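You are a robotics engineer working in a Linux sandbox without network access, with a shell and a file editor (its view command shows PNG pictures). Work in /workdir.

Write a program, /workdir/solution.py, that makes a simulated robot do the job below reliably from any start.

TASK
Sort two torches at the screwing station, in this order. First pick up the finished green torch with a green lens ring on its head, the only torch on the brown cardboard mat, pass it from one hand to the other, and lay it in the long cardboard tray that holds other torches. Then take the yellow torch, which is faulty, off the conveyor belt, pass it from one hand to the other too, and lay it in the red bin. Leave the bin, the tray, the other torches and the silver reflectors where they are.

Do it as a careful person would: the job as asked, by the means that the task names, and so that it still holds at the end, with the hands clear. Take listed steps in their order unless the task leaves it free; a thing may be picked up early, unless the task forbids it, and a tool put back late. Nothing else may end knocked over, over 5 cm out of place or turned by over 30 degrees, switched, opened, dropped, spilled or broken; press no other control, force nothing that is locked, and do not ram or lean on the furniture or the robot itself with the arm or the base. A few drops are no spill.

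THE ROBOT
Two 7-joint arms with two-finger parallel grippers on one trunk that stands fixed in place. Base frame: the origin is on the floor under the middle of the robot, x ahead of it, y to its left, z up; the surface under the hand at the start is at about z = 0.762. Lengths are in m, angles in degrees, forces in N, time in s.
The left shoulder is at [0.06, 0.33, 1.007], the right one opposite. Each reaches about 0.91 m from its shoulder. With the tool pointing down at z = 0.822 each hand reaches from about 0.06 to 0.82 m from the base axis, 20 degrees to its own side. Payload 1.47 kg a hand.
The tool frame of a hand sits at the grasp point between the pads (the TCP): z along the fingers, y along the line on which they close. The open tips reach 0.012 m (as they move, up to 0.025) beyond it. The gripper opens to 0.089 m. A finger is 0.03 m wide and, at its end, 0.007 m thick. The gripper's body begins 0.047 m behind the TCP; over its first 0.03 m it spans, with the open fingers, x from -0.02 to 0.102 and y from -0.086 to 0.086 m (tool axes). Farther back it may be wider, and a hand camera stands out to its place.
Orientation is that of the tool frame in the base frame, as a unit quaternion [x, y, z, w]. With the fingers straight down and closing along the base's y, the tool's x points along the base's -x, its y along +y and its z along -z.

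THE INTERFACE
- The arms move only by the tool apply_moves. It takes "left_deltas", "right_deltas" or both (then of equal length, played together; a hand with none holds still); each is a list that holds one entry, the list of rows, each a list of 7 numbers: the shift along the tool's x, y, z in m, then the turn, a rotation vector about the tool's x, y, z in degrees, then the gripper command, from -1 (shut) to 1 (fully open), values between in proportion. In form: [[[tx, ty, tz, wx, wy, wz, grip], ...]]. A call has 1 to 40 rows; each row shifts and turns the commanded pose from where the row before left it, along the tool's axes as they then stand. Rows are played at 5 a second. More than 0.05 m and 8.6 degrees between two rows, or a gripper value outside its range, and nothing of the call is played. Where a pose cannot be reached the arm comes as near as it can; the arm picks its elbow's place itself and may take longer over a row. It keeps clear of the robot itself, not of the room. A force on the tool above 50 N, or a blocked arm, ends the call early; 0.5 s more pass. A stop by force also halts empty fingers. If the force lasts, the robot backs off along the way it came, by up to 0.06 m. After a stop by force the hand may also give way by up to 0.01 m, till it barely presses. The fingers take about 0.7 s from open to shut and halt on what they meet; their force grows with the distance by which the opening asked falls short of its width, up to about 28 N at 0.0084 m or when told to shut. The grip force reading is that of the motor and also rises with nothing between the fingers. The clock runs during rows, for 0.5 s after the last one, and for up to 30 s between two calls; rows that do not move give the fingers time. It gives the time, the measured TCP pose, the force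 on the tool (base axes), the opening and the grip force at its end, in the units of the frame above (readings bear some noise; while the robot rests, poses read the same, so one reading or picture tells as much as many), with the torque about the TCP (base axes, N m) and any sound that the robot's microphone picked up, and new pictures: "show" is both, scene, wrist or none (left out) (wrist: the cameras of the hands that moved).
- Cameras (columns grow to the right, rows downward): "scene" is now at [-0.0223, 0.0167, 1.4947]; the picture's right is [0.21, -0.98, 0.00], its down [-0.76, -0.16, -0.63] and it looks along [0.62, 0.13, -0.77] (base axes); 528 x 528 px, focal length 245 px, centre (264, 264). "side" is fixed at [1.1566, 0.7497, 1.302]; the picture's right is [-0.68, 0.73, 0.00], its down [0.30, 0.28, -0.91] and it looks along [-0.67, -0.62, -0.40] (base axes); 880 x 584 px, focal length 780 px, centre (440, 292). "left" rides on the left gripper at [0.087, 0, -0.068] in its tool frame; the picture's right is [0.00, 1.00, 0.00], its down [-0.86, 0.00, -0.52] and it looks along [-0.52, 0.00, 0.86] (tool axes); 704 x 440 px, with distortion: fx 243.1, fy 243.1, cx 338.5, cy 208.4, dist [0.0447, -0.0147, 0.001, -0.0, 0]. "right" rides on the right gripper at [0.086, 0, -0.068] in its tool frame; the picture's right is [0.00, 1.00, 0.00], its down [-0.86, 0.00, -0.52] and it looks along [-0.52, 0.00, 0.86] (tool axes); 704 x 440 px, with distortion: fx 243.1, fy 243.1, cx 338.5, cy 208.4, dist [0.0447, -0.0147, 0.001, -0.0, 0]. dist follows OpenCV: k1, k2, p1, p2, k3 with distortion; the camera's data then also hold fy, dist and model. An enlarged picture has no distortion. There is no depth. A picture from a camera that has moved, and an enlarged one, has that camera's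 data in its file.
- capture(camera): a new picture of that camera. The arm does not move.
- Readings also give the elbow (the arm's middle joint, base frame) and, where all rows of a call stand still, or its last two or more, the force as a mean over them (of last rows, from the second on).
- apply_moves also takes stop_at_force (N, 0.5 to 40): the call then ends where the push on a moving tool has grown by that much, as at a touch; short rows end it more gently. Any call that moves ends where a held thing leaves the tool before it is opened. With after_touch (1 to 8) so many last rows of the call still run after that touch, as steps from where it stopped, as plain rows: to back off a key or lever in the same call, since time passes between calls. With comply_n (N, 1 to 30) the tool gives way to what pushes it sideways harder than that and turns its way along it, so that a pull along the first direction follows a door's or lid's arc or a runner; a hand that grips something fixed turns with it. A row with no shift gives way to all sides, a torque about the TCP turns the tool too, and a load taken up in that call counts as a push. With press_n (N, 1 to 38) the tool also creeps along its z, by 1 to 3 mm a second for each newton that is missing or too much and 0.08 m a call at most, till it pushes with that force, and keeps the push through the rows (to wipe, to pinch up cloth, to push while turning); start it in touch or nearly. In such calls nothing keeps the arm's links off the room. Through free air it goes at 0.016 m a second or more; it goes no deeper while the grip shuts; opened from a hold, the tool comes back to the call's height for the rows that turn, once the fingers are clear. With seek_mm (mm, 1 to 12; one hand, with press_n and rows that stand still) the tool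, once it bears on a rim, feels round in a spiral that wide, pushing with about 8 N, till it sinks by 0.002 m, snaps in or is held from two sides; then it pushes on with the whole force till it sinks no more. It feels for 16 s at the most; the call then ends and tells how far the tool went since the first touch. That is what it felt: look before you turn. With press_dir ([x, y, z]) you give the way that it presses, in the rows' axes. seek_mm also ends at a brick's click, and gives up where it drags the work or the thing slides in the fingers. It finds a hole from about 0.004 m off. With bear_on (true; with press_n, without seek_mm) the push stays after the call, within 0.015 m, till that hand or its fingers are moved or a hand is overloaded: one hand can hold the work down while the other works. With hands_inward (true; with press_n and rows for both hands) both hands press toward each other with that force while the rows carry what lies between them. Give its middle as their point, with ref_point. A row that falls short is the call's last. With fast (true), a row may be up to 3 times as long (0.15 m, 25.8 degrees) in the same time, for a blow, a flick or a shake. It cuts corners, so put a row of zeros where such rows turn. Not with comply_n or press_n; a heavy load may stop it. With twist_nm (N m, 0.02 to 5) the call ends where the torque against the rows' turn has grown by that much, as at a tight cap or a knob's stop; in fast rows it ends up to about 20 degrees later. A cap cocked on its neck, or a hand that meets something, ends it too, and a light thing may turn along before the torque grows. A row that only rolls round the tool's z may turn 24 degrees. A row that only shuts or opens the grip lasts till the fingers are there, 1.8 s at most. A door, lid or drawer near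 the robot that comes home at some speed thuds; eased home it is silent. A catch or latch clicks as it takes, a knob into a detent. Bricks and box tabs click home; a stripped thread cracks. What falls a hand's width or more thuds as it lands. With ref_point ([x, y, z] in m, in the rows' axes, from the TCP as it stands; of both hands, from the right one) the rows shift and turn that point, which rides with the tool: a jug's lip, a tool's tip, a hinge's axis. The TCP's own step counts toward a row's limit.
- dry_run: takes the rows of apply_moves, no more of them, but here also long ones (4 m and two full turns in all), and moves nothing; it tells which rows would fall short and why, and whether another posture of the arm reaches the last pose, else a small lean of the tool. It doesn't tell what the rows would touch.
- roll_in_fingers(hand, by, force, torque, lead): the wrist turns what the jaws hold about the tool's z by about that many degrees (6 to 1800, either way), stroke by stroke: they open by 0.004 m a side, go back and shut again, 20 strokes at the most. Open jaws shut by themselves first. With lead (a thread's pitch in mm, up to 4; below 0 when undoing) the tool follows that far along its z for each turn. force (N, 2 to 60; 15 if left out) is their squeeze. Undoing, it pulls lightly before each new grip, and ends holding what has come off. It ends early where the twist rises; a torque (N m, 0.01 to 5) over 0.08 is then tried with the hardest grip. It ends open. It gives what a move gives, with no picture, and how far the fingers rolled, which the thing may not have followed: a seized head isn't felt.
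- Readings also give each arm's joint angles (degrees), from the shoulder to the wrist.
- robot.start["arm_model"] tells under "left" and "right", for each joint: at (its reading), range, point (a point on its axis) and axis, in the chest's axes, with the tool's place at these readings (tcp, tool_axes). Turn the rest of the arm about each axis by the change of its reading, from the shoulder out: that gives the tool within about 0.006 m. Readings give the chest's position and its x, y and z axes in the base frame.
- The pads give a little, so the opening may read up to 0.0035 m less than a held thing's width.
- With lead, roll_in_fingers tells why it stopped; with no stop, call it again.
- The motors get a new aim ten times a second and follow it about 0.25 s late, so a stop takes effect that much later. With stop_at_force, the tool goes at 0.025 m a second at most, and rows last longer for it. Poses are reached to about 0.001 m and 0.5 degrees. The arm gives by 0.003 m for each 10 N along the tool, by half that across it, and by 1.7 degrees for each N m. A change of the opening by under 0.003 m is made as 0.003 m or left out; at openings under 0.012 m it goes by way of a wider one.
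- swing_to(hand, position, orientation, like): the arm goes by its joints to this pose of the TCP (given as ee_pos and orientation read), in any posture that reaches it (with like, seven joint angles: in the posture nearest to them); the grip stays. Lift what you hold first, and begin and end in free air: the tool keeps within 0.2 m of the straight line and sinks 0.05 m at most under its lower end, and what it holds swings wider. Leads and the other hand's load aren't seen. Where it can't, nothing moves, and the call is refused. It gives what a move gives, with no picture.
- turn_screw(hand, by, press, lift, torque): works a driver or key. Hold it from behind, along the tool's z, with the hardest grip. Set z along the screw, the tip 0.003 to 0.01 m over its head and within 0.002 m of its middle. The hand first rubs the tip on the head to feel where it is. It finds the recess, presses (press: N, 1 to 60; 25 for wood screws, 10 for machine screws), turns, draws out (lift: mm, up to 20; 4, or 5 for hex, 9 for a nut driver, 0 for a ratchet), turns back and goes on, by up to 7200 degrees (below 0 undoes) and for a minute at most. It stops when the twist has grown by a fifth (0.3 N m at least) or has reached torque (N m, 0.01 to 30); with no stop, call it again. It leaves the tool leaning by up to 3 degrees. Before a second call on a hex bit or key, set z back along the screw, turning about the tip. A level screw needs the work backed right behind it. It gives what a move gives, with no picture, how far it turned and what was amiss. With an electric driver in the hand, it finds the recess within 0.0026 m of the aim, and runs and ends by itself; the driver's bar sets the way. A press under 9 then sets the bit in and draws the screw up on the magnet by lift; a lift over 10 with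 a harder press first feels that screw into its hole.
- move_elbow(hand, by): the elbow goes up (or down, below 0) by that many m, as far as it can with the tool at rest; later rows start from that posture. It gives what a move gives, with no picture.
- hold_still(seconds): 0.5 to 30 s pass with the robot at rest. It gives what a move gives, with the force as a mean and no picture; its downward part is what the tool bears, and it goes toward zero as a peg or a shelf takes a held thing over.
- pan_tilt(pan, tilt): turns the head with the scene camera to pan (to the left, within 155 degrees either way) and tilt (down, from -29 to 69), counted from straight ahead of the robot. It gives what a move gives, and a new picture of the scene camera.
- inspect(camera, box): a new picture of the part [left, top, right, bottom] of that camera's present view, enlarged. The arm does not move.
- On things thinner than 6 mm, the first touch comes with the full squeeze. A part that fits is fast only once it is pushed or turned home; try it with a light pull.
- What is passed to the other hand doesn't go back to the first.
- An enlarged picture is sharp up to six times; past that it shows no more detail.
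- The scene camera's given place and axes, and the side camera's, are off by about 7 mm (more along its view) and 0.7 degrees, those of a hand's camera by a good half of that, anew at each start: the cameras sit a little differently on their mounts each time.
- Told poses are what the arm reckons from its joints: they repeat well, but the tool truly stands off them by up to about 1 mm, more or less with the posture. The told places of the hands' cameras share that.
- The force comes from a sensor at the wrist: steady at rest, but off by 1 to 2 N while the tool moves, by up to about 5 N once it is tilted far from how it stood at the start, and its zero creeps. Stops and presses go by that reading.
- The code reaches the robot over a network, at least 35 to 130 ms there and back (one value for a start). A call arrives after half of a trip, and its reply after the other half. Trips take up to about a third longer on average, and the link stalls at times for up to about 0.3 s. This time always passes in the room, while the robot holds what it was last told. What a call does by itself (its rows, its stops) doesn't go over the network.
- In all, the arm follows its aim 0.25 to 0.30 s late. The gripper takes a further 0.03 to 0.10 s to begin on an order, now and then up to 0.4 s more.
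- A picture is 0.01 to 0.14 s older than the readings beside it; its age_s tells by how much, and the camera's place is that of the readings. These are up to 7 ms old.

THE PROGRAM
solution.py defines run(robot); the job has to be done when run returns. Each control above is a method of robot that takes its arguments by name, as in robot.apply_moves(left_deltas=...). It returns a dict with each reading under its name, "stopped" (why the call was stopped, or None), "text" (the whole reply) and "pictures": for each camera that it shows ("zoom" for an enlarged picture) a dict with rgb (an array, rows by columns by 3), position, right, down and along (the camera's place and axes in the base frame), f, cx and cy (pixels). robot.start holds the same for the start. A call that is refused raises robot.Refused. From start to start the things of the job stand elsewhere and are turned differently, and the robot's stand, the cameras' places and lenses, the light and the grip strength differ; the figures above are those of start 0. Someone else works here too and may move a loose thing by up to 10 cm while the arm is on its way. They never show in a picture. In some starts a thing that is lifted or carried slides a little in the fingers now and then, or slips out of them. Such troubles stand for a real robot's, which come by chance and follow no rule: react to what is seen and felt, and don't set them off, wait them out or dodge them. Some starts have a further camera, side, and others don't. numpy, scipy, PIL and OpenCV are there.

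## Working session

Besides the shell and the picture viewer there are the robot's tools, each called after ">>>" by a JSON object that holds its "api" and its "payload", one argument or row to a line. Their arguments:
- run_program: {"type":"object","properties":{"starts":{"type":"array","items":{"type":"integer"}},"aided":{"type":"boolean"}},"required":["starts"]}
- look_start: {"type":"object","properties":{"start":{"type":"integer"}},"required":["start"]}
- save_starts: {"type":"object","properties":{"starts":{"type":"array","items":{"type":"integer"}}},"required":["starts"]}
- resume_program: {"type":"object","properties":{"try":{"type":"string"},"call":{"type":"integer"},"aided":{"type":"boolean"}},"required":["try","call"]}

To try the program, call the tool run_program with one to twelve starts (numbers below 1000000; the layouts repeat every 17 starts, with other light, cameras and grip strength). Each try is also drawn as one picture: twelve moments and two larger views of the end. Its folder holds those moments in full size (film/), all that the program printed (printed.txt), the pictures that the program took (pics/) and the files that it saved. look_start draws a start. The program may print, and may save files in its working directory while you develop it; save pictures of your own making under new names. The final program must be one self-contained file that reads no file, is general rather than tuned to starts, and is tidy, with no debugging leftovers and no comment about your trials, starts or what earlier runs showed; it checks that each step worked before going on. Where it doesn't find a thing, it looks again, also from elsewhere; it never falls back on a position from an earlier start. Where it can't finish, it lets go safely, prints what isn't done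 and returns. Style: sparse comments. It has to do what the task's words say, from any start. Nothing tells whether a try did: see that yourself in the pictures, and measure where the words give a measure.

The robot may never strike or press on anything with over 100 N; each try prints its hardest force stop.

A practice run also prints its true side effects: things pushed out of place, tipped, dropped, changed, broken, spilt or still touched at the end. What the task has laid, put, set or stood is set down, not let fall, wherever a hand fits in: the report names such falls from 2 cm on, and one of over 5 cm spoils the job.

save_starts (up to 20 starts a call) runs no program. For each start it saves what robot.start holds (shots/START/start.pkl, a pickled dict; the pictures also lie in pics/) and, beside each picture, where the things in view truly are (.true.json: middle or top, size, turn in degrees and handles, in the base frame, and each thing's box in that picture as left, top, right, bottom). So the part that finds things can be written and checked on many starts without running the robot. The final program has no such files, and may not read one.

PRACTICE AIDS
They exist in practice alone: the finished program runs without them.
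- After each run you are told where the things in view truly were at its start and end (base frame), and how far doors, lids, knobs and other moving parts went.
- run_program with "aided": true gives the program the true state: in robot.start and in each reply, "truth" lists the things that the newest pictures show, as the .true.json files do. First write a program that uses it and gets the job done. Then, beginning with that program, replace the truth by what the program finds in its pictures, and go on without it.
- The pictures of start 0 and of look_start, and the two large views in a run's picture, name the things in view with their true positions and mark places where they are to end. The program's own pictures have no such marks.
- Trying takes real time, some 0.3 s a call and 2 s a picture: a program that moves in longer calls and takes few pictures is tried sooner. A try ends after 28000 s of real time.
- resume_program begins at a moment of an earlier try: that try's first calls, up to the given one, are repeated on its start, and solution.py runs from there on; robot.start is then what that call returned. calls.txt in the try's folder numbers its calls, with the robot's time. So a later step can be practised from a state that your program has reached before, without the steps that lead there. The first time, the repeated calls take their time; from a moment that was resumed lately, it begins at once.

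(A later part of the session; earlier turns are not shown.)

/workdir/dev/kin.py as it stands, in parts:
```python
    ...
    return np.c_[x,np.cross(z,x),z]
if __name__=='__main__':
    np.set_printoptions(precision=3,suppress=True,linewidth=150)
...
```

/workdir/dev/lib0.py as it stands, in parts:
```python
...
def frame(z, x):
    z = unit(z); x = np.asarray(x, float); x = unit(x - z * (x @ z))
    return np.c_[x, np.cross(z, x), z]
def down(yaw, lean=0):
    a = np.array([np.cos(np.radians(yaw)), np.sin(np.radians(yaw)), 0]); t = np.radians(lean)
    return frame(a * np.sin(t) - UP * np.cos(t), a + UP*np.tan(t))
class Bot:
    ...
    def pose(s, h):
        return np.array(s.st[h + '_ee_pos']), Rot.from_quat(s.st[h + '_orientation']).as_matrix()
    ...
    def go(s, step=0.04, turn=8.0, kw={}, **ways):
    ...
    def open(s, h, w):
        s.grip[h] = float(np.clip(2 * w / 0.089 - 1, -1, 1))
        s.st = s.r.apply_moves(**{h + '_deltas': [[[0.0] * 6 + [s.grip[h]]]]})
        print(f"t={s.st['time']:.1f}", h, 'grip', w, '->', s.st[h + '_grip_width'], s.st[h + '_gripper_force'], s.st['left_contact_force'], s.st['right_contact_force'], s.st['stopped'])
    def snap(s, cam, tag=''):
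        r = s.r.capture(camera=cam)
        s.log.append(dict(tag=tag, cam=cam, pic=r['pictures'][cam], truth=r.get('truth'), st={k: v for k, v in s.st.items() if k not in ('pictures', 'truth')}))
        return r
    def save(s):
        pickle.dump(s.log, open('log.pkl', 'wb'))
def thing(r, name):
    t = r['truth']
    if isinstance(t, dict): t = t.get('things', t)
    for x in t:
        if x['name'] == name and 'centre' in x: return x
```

>>> {"api": "run_program", "payload": {
  "starts": [0],
  "aided": true
}}

```text
start 0: the program ran to its end; ended at 56 s after 56 calls; force stops 0; side effects: none; picture: runs/002_start0/film.png
truly, at the start (base frame, m): green-ringed torch middle [0.474, -0.035, 0.785], turned -90.0 degrees; cardboard tray top [0.425, 0.333, 0.765], turned -87.0 degrees; unscrewed torch middle [0.827, 0.056, 0.781], turned -83.0 degrees; red reject bin top [0.457, -0.182, 0.765], turned -85.0 degrees; reject bin middle [0.457, -0.182, 0.792], turned -85.0 degrees; screwdriver bit middle [0.393, -0.315, 0.781], turned to -0.0 degrees (shut 0.0, open 360.0); cardboard tray middle [0.425, 0.333, 0.794], turned -87.0 degrees; fitted reflector middle [0.541, -0.035, 0.788], turned -90.0 degrees; lens ring middle [0.554, -0.035, 0.793], turned -90.0 degrees; reflector middle [0.513, 0.383, 0.794], turned 23.0 degrees; screwed torch middle [0.412, 0.385, 0.787], turned 93.0 degrees; screw feeder middle [0.558, -0.358, 0.832], turned -94.0 degrees; reflector middle [0.61, 0.254, 0.773], turned 50.0 degrees; reflector middle [0.516, 0.421, 0.79], turned -48.0 degrees; feeder power switch middle [0.621, -0.407, 0.904], turned to 12.0 degrees (shut -12.0, open 12.0); screwed torch middle [0.433, 0.45, 0.787], turned 93.0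 degrees
truly, at the end (base frame, m): green-ringed torch middle [0.425, 0.242, 0.787], turned 90.0 degrees; cardboard tray top [0.425, 0.333, 0.765], turned -87.0 degrees; unscrewed torch middle [0.827, 0.056, 0.781], turned -83.0 degrees; red reject bin top [0.457, -0.182, 0.765], turned -85.0 degrees; green-ringed torch switch middle [0.446, 0.241, 0.808], slid to 0.0 (shut 0.0, open 0.005); fitted reflector middle [0.491, 0.243, 0.79], turned 85.0 degrees; lens ring middle [0.505, 0.241, 0.795], turned 90.0 degrees; green-ringed torch plug slider middle [0.362, 0.242, 0.793], slid to 0.0 (shut 0.0, open 0.016); cardboard tray middle [0.425, 0.333, 0.794], turned -87.0 degrees; screwed torch middle [0.412, 0.385, 0.787], turned 93.0 degrees; reflector middle [0.513, 0.383, 0.794], turned 23.0 degrees; screw middle [0.478, -0.351, 0.849], turned -94.0 degrees; screw middle [0.496, -0.352, 0.849], turned -94.0 degrees; reflector middle [0.61, 0.254, 0.773], turned 50.0 degrees; reflector middle [0.516, 0.421, 0.79], turned -48.0 degrees; reject bin middle [0.457, -0.182, 0.792], turned -85.0 degrees
truly, parts that move: screwdriver bit turns from 0 (shut) to 360 (open) degrees: -0 at the start, -0 to -0 on the way, -0 at the end; feeder power switch turns from -12 (shut) to 12 (open) degrees: 12 at the start, 12 to 12 on the way, 12 at the end; green-ringed torch plug slider slides from 0 (shut) to 16 (open) mm: 0 at the start, 0 to 0 on the way, 0 at the end; green-ringed torch switch slides from 0 (shut) to 5 (open) mm: 0 at the start, 0 to 0 on the way, 0 at the end; screwdriver lever turns from 0 (shut) to 4 (open) degrees: -0 at the start, -0 to -0 on the way, -0 at the end
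0.0007] 0.37 [59.4, 16.0, -56.3, 138.1, 100.7, 99.1, -56.1] F [-0.2, 0.4, 0.3] [0.04, -0.02, 0.0] w 0.0701 0.0
t=43.1 left err [ 0.0006  0.0002 -0.0002] 0.3 [61.7, 15.7, -54.0, 137.5, 104.4, 95.5, -55.3] F [0.0, 0.2, -0.1] [-0.02, -0.04, -0.03] w 0.0701 0.1
t=44.8 left grip 0.0 -> 0.0431 27.6 [0.6, 0.3, 0.1] [-0.8, -0.8, 1.3] None
t=45.9 right grip 0.07 -> 0.0698 0.1 [-0.1, 0.0, 0.2] [-0.3, -0.3, -0.1] None
t=47.9 right err [ 0.0003 -0.0005  0.0002] 0.16 [9.0, 1.6, -16.1, 147.3, 84.2, 94.0, -59.2] F [-0.3, 0.0, 0.1] [-0.06, 0.0, -0.05] w 0.0698 0.0
t=51.0 left err [ 0.0009 -0.0001  0.0003] 0.28 [41.7, -14.5, -27.5, 138.5, -8.3, 54.6, 20.0] F [-0.2, -0.2, 0.4] [0.01, -0.05, 0.0] w 0.0431 27.1
t=51.0 right err [0.0013 0.     0.0006] 0.26 [4.0, -23.9, 11.7, 129.2, 4.7, 74.4, 13.3] F [0.2, 0.1, 0.4] [-0.01, 0.02, 0.0] w 0.0698 0.0
t=52.2 left err [ 0.0005 -0.0006  0.0006] 0.57 [42.1, 0.3, -28.9, 146.3, 0.2, 33.0, 12.7] F [0.1, -0.2, 0.4] [-0.01, -0.12, 0.0] w 0.0431 27.7
  STOP stopped in row 2 (left hand): the force on the tool changed by as much as was asked; the commanded pose now lies on the row's line, as far along as the tool got
t=53.2 left err [-0.0003 -0.0003  0.0243] 0.4 [42.0, 0.5, -28.9, 146.2, 0.7, 33.1, 12.2] F [0.0, 0.0, 0.1] [-0.03, -0.02, 0.01] w 0.0431 27.8
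time: 53.2
left_ee_pos: [0.4347, 0.2427, 0.8093]
left_orientation: [1.0, -0.002, 0.002, 0.002]
left_contact_force: [0.0, 0.0, 0.1]
left_wrist_torque: [-0.03, -0.02, 0.01]
left_grip_width: 0.0431
left_gripper_force: 27.8
left_joint angles: [42.0, 0.5, -28.9, 146.2, 0.7, 33.1, 12.2]
left_elbow: [0.1131, 0.3159, 1.2999]
right_ee_pos: [0.4011, -0.2195, 1.0303]
right_orientation: [1.0, 0.002, -0.001, 0.001]
right_contact_force: [-0.2, 0.0, -0.3]
right_wrist_torque: [0.0, -0.02, -0.02]
right_grip_width: 0.0698
right_gripper_force: 0.1
right_joint angles: [4.0, -23.8, 11.7, 129.2, 4.8, 74.4, 13.3]
right_elbow: [-0.0119, -0.324, 1.2962]
left joints allow a turn about the tool's z of: [180.0, -160.0]
chest position: [0.0, -0.0, 1.0069]
chest axes: [[1.0, 0.0, 0.0], [0.0, 1.0, 0.0], [0.0, 0.0, 1.0]]
head pan, tilt: [11.9, 50.8]
stopped in row 2 (left hand): the force on the tool changed by as much as was asked; the commanded pose now lies on the row's line, as far along as the tool got
t=54.2 left grip 0.06 -> 0.0601 0.1 [-0.1, -0.2, 0.1] [-0.3, 0.0, -0.2] None
t=55.7 left err [0.0001 0.0002 0.0003] 0.23 [39.5, -16.7, -24.7, 135.4, -8.0, 60.1, 19.5] F [0.1, -0.2, 0.3] [0.02, 0.01, 0.0] w 0.0601 0.0
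```

```bash
cd /workdir && ls runs/002_start0 runs/002_start0/pics | head -60; cut -c1-260 runs/002_start0/printed.txt | head -60
```

```text
runs/002_start0:
calls.txt
film
film.png
log.pkl
pics
printed.txt
solution.py

runs/002_start0/pics:
000_left.json
000_left.png
000_right.json
000_right.png
000_scene.json
000_scene.png
000_side.json
000_side.png
003_left.json
003_left.png
004_right.json
004_right.png
005_scene.json
005_scene.png
008_right.json
008_right.png
010_right.json
010_right.png
013_right.json
013_right.png
015_right.json
015_right.png
018_right.json
018_right.png
020_right.json
020_right.png
023_right.json
023_right.png
025_right.json
025_right.png
028_right.json
028_right.png
032_right.json
032_right.png
033_side.json
033_side.png
036_right.json
036_right.png
039_right.json
039_right.png
040_left.json
040_left.png
041_side.json
041_side.png
042_scene.json
042_scene.png
045_left.json
045_left.png
049_side.json
049_side.png
<class 'list'> [{'name': 'green-ringed torch', 'centre': [0.474, -0.035, 0.785], 'size': [0.055, 0.055, 0.168], 'yaw': -90.0, 'tilt': 85, 'foot_top_z': [0.75, 0.821]}, {'name': 'cardboard tray', 'top': [0.425, 0.333, 0.765], 'size': [0.39, 0.21], 'yaw': -87.0}
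t=5.4 left err [-0.0002  0.     -0.0004] 0.28 [28.6, -23.1, -15.7, 125.0, -6.3, 77.6, 15.6] F [0.0, 0.0, 0.0] [-0.01, -0.01, 0.0] w 0.0887 0.0
t=5.4 right err [0.0003 0.0003 0.0003] 0.43 [44.8, -20.1, -20.9, 121.9, -7.3, 77.2, 26.9] F [0.0, -0.2, 0.2] [0.03, -0.01, 0.01] w 0.0887 0.0
{'stopped': None, 'text': 'taken', 'taken': '', 'truth': '..', 'pictures': '..'}
t=6.8 left err [ 0.0002  0.0004 -0.0003] 0.58 [24.9, -25.9, -25.5, 125.7, -10.8, 77.9, 3.8] F [-0.3, 0.3, 0.2] [-0.04, -0.05, 0.0] w 0.0887 0.1
t=8.5 right err [-0.0006  0.      0.0007] 0.19 [43.0, 3.2, -4.5, 135.3, -50.1, 24.6, 81.6] F [-0.3, -0.2, -0.2] [0.03, -0.04, 0.04] w 0.0887 0.1
t=10.0 right err [-0.0004  0.0003  0.0003] 0.62 [37.7, 14.2, -2.4, 116.9, 1.5, 48.8, 34.0] F [-0.1, -0.1, -0.1] [0.0, -0.01, 0.01] w 0.0887 0.0
t=11.2 right err [ 0.0012 -0.001   0.0006] 0.36 [33.2, 30.0, -3.5, 98.6, 2.1, 51.5, 29.2] F [0.1, 0.2, 0.3] [-0.03, 0.02, 0.0] w 0.0887 0.2
t=14.2 right err [-0.0009  0.0001 -0.0007] 0.18 [25.0, 17.8, 14.1, 112.5, -5.5, 50.4, -48.0] F [0.0, -0.2, -0.2] [0.02, -0.01, 0.0] w 0.0887 0.2
t=16.9 right err [-0.0003  0.0001  0.0006] 0.36 [13.3, 12.1, 25.0, 123.1, -7.3, 46.0, -127.1] F [-0.3, -0.1, -0.1] [0.01, -0.04, 0.0] w 0.0887 0.0
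t=19.7 right err [0.0006 0.     0.    ] 0.5 [18.6, 9.9, 17.8, 110.7, -3.3, 60.4, -51.9] F [-0.2, 0.0, -0.2] [0.0, -0.02, 0.0] w 0.0887 0.0
t=22.7 right err [ 0.0006  0.0003 -0.0003] 0.16 [24.6, 9.2, 11.5, 111.4, -2.1, 59.4, 37.0] F [-0.3, -0.4, -0.1] [0.05, -0.04, -0.01] w 0.0887 0.2
t=25.6 right err [0.0006 0.0003 0.0009] 0.16 [29.4, 11.6, 4.3, 118.5, -1.0, 50.1, 114.4] F [-0.5, 0.4, -0.2] [-0.05, -0.06, -0.01] w 0.0887 0.0
t=28.4 right err [ 0.0001 -0.0005 -0.0011] 0.53 [25.4, 9.1, 13.2, 124.4, -3.3, 46.7, 40.7] F [-0.2, 0.0, 0.0] [0.0, -0.03, -0.02] w 0.0887 0.0
t=29.6 right grip 0.06 -> 0.0601 0.2 [0.2, -0.1, 0.2] [-0.2, 0.0, 0.0] None
t=31.2 right err [-0.0007  0.0001  0.0004] 0.23 [26.0, 17.5, 12.3, 127.1, -6.0, 35.9, 42.6] F [-0.3, 0.1, 0.4] [-0.01, -0.05, 0.0] w 0.0601 0.1
t=32.9 right grip 0.0 -> 0.0415 27.5 [-0.4, -0.2, 0.4] [-0.2, 0.0, -0.2] None
t=34.8 right err [ 0.0001 -0.0003 -0.0005] 0.26 [24.6, 2.8, 13.8, 118.1, -0.6, 59.3, 38.7] F [0.1, -0.4, -1.7] [0.05, 0.07, 0.0] w 0.0415 28.0
time: 36.4
left_ee_pos: [0.4205, 0.3698, 1.0497]
left_orientation: [1.0, -0.002, 0.003, 0.0]
left_contact_force: [0.2, -0.1, 0.3]
left_mean force: [0.01, 0.0, 0.18]
left_wrist_torque: [-0.01, 0.02, 0.01]
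left_grip_width: 0.0887
left_gripper_force: 0.0
left_joint angles: [24.9, -25.9, -25.3, 125.6, -11.0, 77.9, 4.0]
left_elbow: [-0.008, 0.386, 1.2908]
right_ee_pos: [0.4342, -0.0351, 0.9414]
right_orientation: [1.0, 0.0, -0.001, -0.001]
right_contact_force: [-0.1, -0.1, -1.5]
right_mean force: [-0.06, -0.13, -1.53]
right_wrist_torque: [0.02, 0.04, 0.0]
right_grip_width: 0.0415
right_gripper_force: 27.3
right_joint angles: [24.6, 2.8, 13.8, 118.1, -0.6, 59.2, 38.7]
right_elbow: [0.1141, -0.2909, 1.2971]
chest position: [0.0, -0.0, 1.0069]
chest axes: [[1.0, 0.0, 0.0], [0.0, 1.0, 0.0], [0.0, 0.0, 1.0]]
head pan, tilt: [11.9, 50.8]
t=39.5 right err [ 0.0004  0.0003 -0.0005] 0.16 [20.8, 3.1, -5.4, 145.5, 103.4, 82.3, -59.4] F [-0.3, -0.1, -1.5] [-0.03, 0.04, -0.05] w 0.0415 27.6
t=39.5 left err [ 0.0005 -0.0002  0.001 ] 0.11 [49.4, 19.2, -61.8, 136.7, 89.9, 110.1, -57.6] F [0.1, -0.1, 0.6] [0.07, -0.03, -0.03] w 0.0887 0.0
t=40.7 left grip 0.07 -> 0.0701 0.1 [-0.1, 0.2, 0.3] [-0.3, 0.1, -1.5] None
t=41.9 left err [-0.0008 -0.0002 -0.0007] 0.37 [59.4, 16.0, -56.3, 138.1, 100.7, 99.1, -56.1] F [-0.2, 0.4, 0.3] [0.04, -0.02, 0.0] w 0.0701 0.0
t=43.1 left err [ 0.0006  0.0002 -0.0002] 0.3 [61.7, 15.7, -54.0, 137.5, 104.4, 95.5, -55.3] F [0.0, 0.2, -0.1] [-0.02, -0.04, -0.03] w 0.0701 0.1
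t=44.8 left grip 0.0 -> 0.0431 27.6 [0.6, 0.3, 0.1] [-0.8, -0.8, 1.3] None
t=45.9 right grip 0.07 -> 0.0698 0.1 [-0.1, 0.0, 0.2] [-0.3, -0.3, -0.1] None
t=47.9 right err [ 0.0003 -0.0005  0.0002] 0.16 [9.0, 1.6, -16.1, 147.3, 84.2, 94.0, -59.2] F [-0.3, 0.0, 0.1] [-0.06, 0.0, -0.05] w 0.0698 0.0
t=51.0 left err [ 0.0009 -0.0001  0.0003] 0.28 [41.7, -14.5, -27.5, 138.5, -8.3, 54.6, 20.0] F [-0.2, -0.2, 0.4] [0.01, -0.05, 0.0] w 0.0431 27.1
t=51.0 right err [0.0013 0.     0.0006] 0.26 [4.0, -23.9, 11.7, 129.2, 4.7, 74.4, 13.3] F [0.2, 0.1, 0.4] [-0.01, 0.02, 0.0] w 0.0698 0.0
t=52.2 left err [ 0.0005 -0.0006  0.0006] 0.57 [42.1, 0.3, -28.9, 146.3, 0.2, 33.0, 12.7] F [0.1, -0.2, 0.4] [-0.01, -0.12, 0.0] w 0.0431 27.7
  STOP stopped in row 2 (left hand): the force on the tool changed by as much as was asked; the commanded pose now lies on the row's line, as far along as the tool got
t=53.2 left err [-0.0003 -0.0003  0.0243] 0.4 [42.0, 0.5, -28.9, 146.2, 0.7, 33.1, 12.2] F [0.0, 0.0, 0.1] [-0.03, -0.02, 0.01] w 0.0431 27.8
time: 53.2
left_ee_pos: [0.4347, 0.2427, 0.8093]
left_orientation: [1.0, -0.002, 0.002, 0.002]
left_contact_force: [0.0, 0.0, 0.1]
left_wrist_torque: [-0.03, -0.02, 0.01]
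left_grip_width: 0.0431
left_gripper_force: 27.8
```

View /workdir/runs/002_start0/film.png

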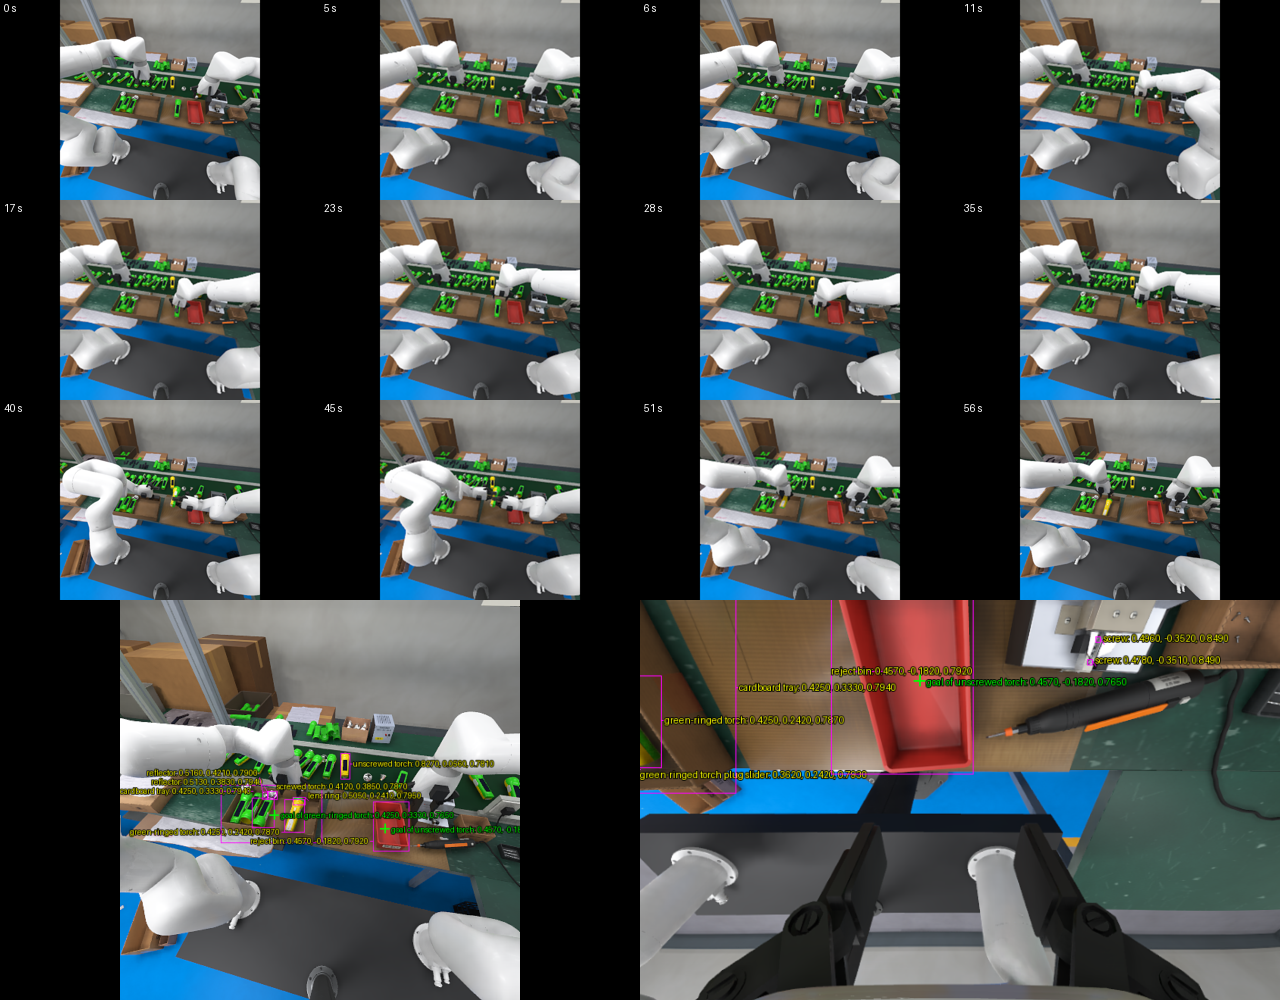

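```bash
cd /workdir && cat > dev/mont.py <<'E'
import sys,pickle,numpy as np,cv2
def mont(ims,out,nc=3,w=640,tags=None):
    ims=[cv2.resize(i,(w,int(i.shape[0]*w/i.shape[1])),interpolation=cv2.INTER_AREA) for i in ims]
    h=max(i.shape[0] for i in ims); nr=(len(ims)+nc-1)//nc
    M=np.zeros((h*nr,w*nc,3),np.uint8)
    for k,i in enumerate(ims):
        i=i.copy()
        if tags: cv2.putText(i,str(tags[k]),(4,16),0,0.55,(255,255,255),1,cv2.LINE_AA)
        M[k//nc*h:k//nc*h+i.shape[0],k%nc*w:k%nc*w+w]=i
    cv2.imwrite(out,M[...,::-1])
if __name__=='__main__':
    L=pickle.load(open(sys.argv[1],'rb')); idx=eval(sys.argv[2]); nc=int(sys.argv[3]); w=int(sys.argv[4])
    mont([L[i]['pic']['rgb'] for i in idx],'/workdir/v/m.png',nc,w,[f"{i} {L[i]['cam']} {L[i]['tag']}" for i in idx])
E
python3 -c "
import pickle
L=pickle.load(open('runs/002_start0/log.pkl','rb'))
print([(i,l['cam'],l['tag']) for i,l in enumerate(L)])"
python3 dev/mont.py runs/002_start0/log.pkl "[0,1,3,4,5,6,7,10,12]" 3 600; cp v/m.png v/a.png; python3 dev/mont.py runs/002_start0/log.pkl "[15,16,17,19,20,22,24,25,27]" 3 600
```

```text
[(0, 'left', 'high'), (1, 'right', 'high'), (2, 'scene', ''), (3, 'right', 'top'), (4, 'right', 'vert'), (5, 'right', 'front'), (6, 'right', 'fromleft'), (7, 'right', 'back'), (8, 'right', 'fromleft2'), (9, 'right', 'vert2'), (10, 'right', 'fromright'), (11, 'right', 'pre'), (12, 'right', 'gripped'), (13, 'side', ''), (14, 'right', 'lifted'), (15, 'right', 'held'), (16, 'left', 'sees'), (17, 'side', ''), (18, 'scene', ''), (19, 'left', 'sees2'), (20, 'side', ''), (21, 'left', 'both'), (22, 'left', 'got'), (23, 'right', 'gave'), (24, 'left', 'overtray'), (25, 'side', ''), (26, 'left', 'released'), (27, 'left', 'after')]
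```

View /workdir/v/a.png

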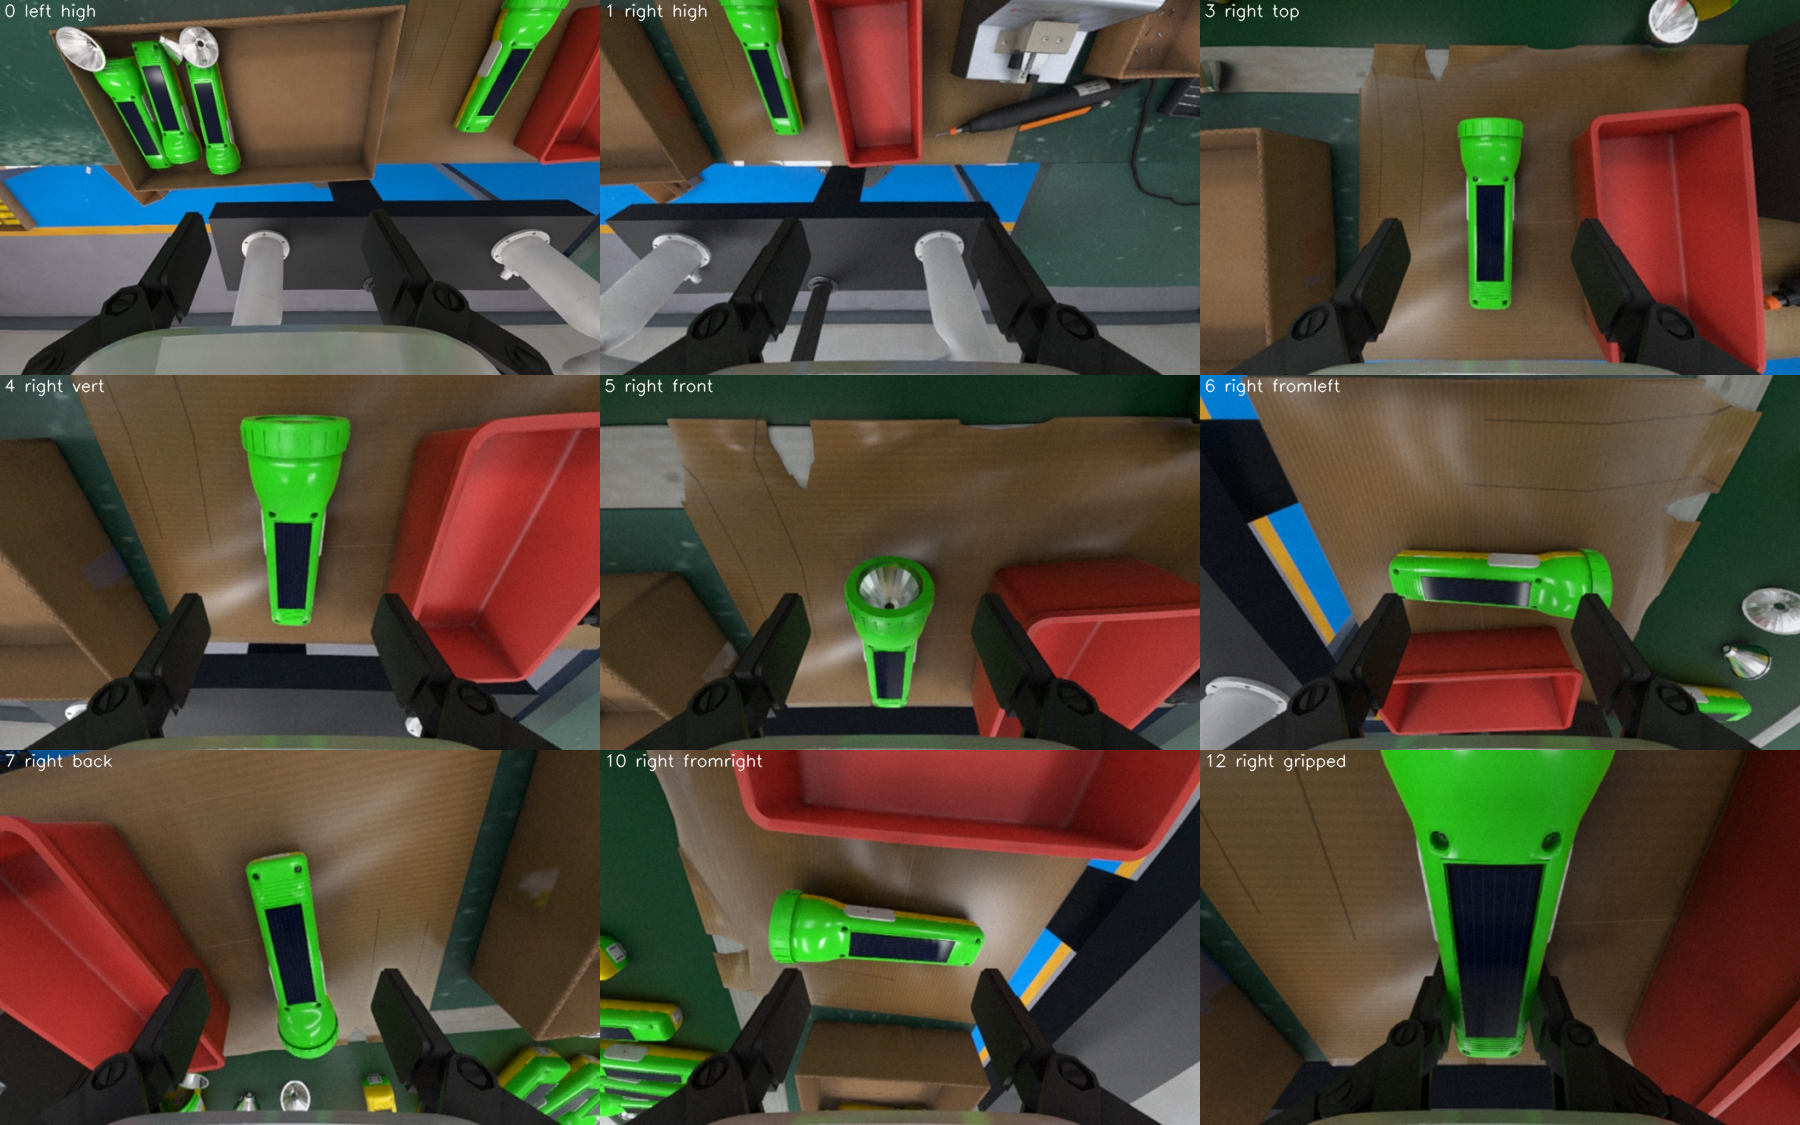

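View /workdir/v/m.png

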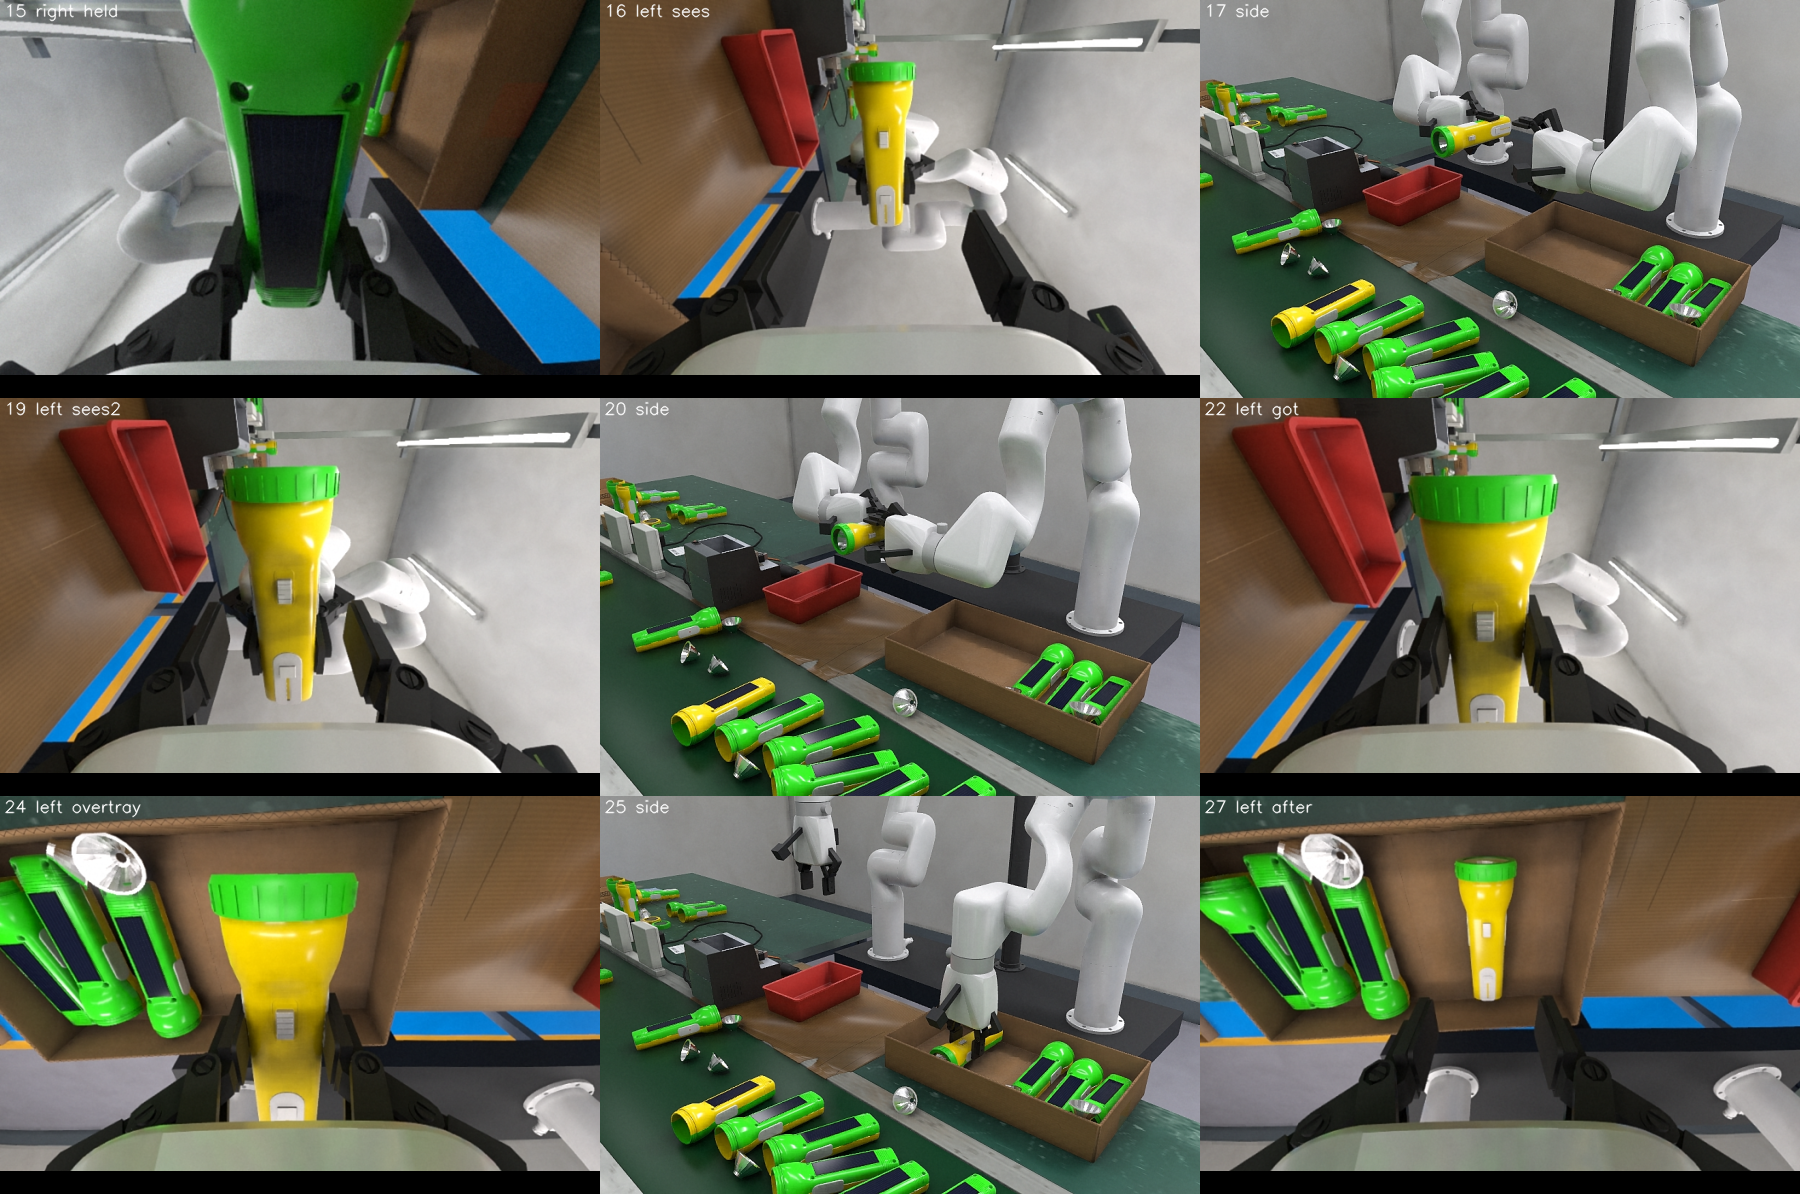

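```bash
cd /workdir && cat > dev/e2.py <<'E'
def tr(r, name):
    x = thing(r, name)
    return None if x is None else (x['centre'], x['yaw'], x['tilt'])
def run(robot):
    b = Bot(robot)
    known = {}
    def see(cam, tag):
        r = b.snap(cam, tag)
        for n in ('green-ringed torch', 'unscrewed torch', 'reject bin', 'cardboard tray'):
            x = thing(r, n)
            if x:
                if n in known and np.linalg.norm(np.subtract(x['centre'], known[n]['centre'])) > 0.002: print('   TRUTH', tag, n, known[n]['centre'], known[n]['yaw'], '->', x['centre'], x['yaw'], x['tilt'])
                known[n] = x
        for x in r['truth']:
            if x['name'] == 'cardboard tray' and 'top' in x: known['traytop'] = x
            if x['name'] == 'screwed torch': known['other'] = x
        return r
    for n in ('green-ringed torch', 'unscrewed torch', 'reject bin', 'cardboard tray'):
        if thing(robot.start, n): known[n] = thing(robot.start, n)
    def rel(h, name):
        p, R = b.pose(h); print('   INHAND', h, R.T @ (np.array(known[name]['centre']) - p), b.st[h + '_grip_width'])
    def job(name, giver, taker, lean, goal):
        for it in range(3):
            c = np.array(known[name]['centre']); yaw = known[name]['yaw'] + 90
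            a = np.array([np.cos(np.radians(yaw)), np.sin(np.radians(yaw)), 0])
            gp = c - 0.045 * a; gp[2] = 0.792; R = down(yaw, lean)
            b.grip[giver] = 0.35
            if it == 0:
                b.go(**{giver: [(c - 0.02*a + [0, 0, 0.16], down(yaw, 35))]}); see(giver, 'look1')
            b.go(**{giver: [(gp + [0, 0, 0.06], R)]}); see(giver, 'look2')
            if np.linalg.norm(c - known[name]['centre']) < 0.003: break
        b.go(**{giver: [(gp, R)]}, step=0.015); see(giver, 'atgrip')
        b.open(giver, 0); see(giver, 'gripped'); rel(giver, name)
        b.go(**{giver: [(gp + [0, 0, 0.13], R)]}, step=0.025); see(giver, 'lifted'); rel(giver, name)
        sg = 1 if giver == 'right' else -1
        H = np.array([0.42, -0.02, 0.97])
        t = np.radians(lean)
        Rg = frame([np.sin(t), sg * np.cos(t), 0], [1, 0, 0]); Rt = frame([0, -sg, 0], [1, 0, 0])
        b.grip[taker] = 0.6
        b.go(**{giver: [(H, Rg)], taker: [(H + [0.055, sg * 0.13, 0], Rt)]})
        see(giver, 'held'); see(taker, 'sees'); rel(giver, name)
        if b.st[giver + '_grip_width'] < 0.02: print('LOST'); see('scene', 'lost'); return False
        c = np.array(known[name]['centre'])
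        tp = np.array([c[0] + 0.01, c[1] + sg * 0.012, H[2]])
        b.go(**{taker: [(tp + [0, sg * 0.05, 0], Rt)]}); see(taker, 'sees2')
        b.go(**{taker: [(tp, Rt)]}, step=0.012)
        b.open(taker, 0); see(taker, 'both'); see('side', 'both') if 'side' in robot.start['pictures'] else 0
        b.open(giver, 0.07)
        b.go(**{giver: [(H - Rg[:, 2] * 0.12, Rg)]}, step=0.025); see(taker, 'got'); rel(taker, name)
        for it in range(3):
            if goal == 'reject bin':
                x = known[goal]; q = np.array(x['centre']); yaw = (x['yaw'] + 180) % 180 - 90
            else:
                x = known['traytop']; q = np.array(x['top']); yaw = (x['yaw'] + 180) % 180 - 90
                w = np.array([-np.sin(np.radians(yaw)), np.cos(np.radians(yaw)), 0])
                q = q - 0.085 * w * np.sign((known['other']['centre'] - q) @ w)
            a = np.array([np.cos(np.radians(yaw)), np.sin(np.radians(yaw)), 0])
            q = q + 0.01 * a; q[2] = 0.90; R = down(yaw, 4)
            ways = {taker: [(q + [0, 0, 0.04], R), (q, R)]}
            if it == 0: ways[giver] = [(np.array([0.42, -sg * 0.27, 1.03]), down(0, 20))]
            b.go(**ways); see(taker, 'over'); rel(taker, name)
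            if goal == 'reject bin' and known[goal]['centre'] == x['centre'] or goal != 'reject bin' and known['traytop']['top'] == x['top']: break
        if b.st[taker + '_grip_width'] < 0.02: print('LOST'); see('scene', 'lost'); return False
        q[2] = 0.85; b.go(**{taker: [(q, R)]}, step=0.02); see(taker, 'over2'); rel(taker, name)
        q[2] = 0.785; b.go(**{taker: [(q, R)]}, step=0.005, kw=dict(stop_at_force=3))
        b.open(taker, 0.054); see(taker, 'released')
        q[2] = 0.95; b.go(**{taker: [(q, R)]}, step=0.025); see(taker, 'after')
        b.go(**{taker: [(np.array([0.42, sg * 0.27, 1.03]), down(0, 20))]})
        return True
    try:
        L = np.array([0.44, 0.25, 1.03]); Rr = np.array([0.44, -0.17, 1.03])
        b.go(left=[(L, down(-90)), (L, down(0, 25))], right=[(Rr, down(90)), (Rr, down(0, 25))])
        see('left', 'survey'); see('right', 'survey')
        if job('green-ringed torch', 'right', 'left', 0, 'cardboard tray'):
            job('unscrewed torch', 'left', 'right', 30, 'reject bin')
    finally:
        b.save()
E
cat dev/lib0.py dev/e2.py > solution.py
```

```text
(no output)
```

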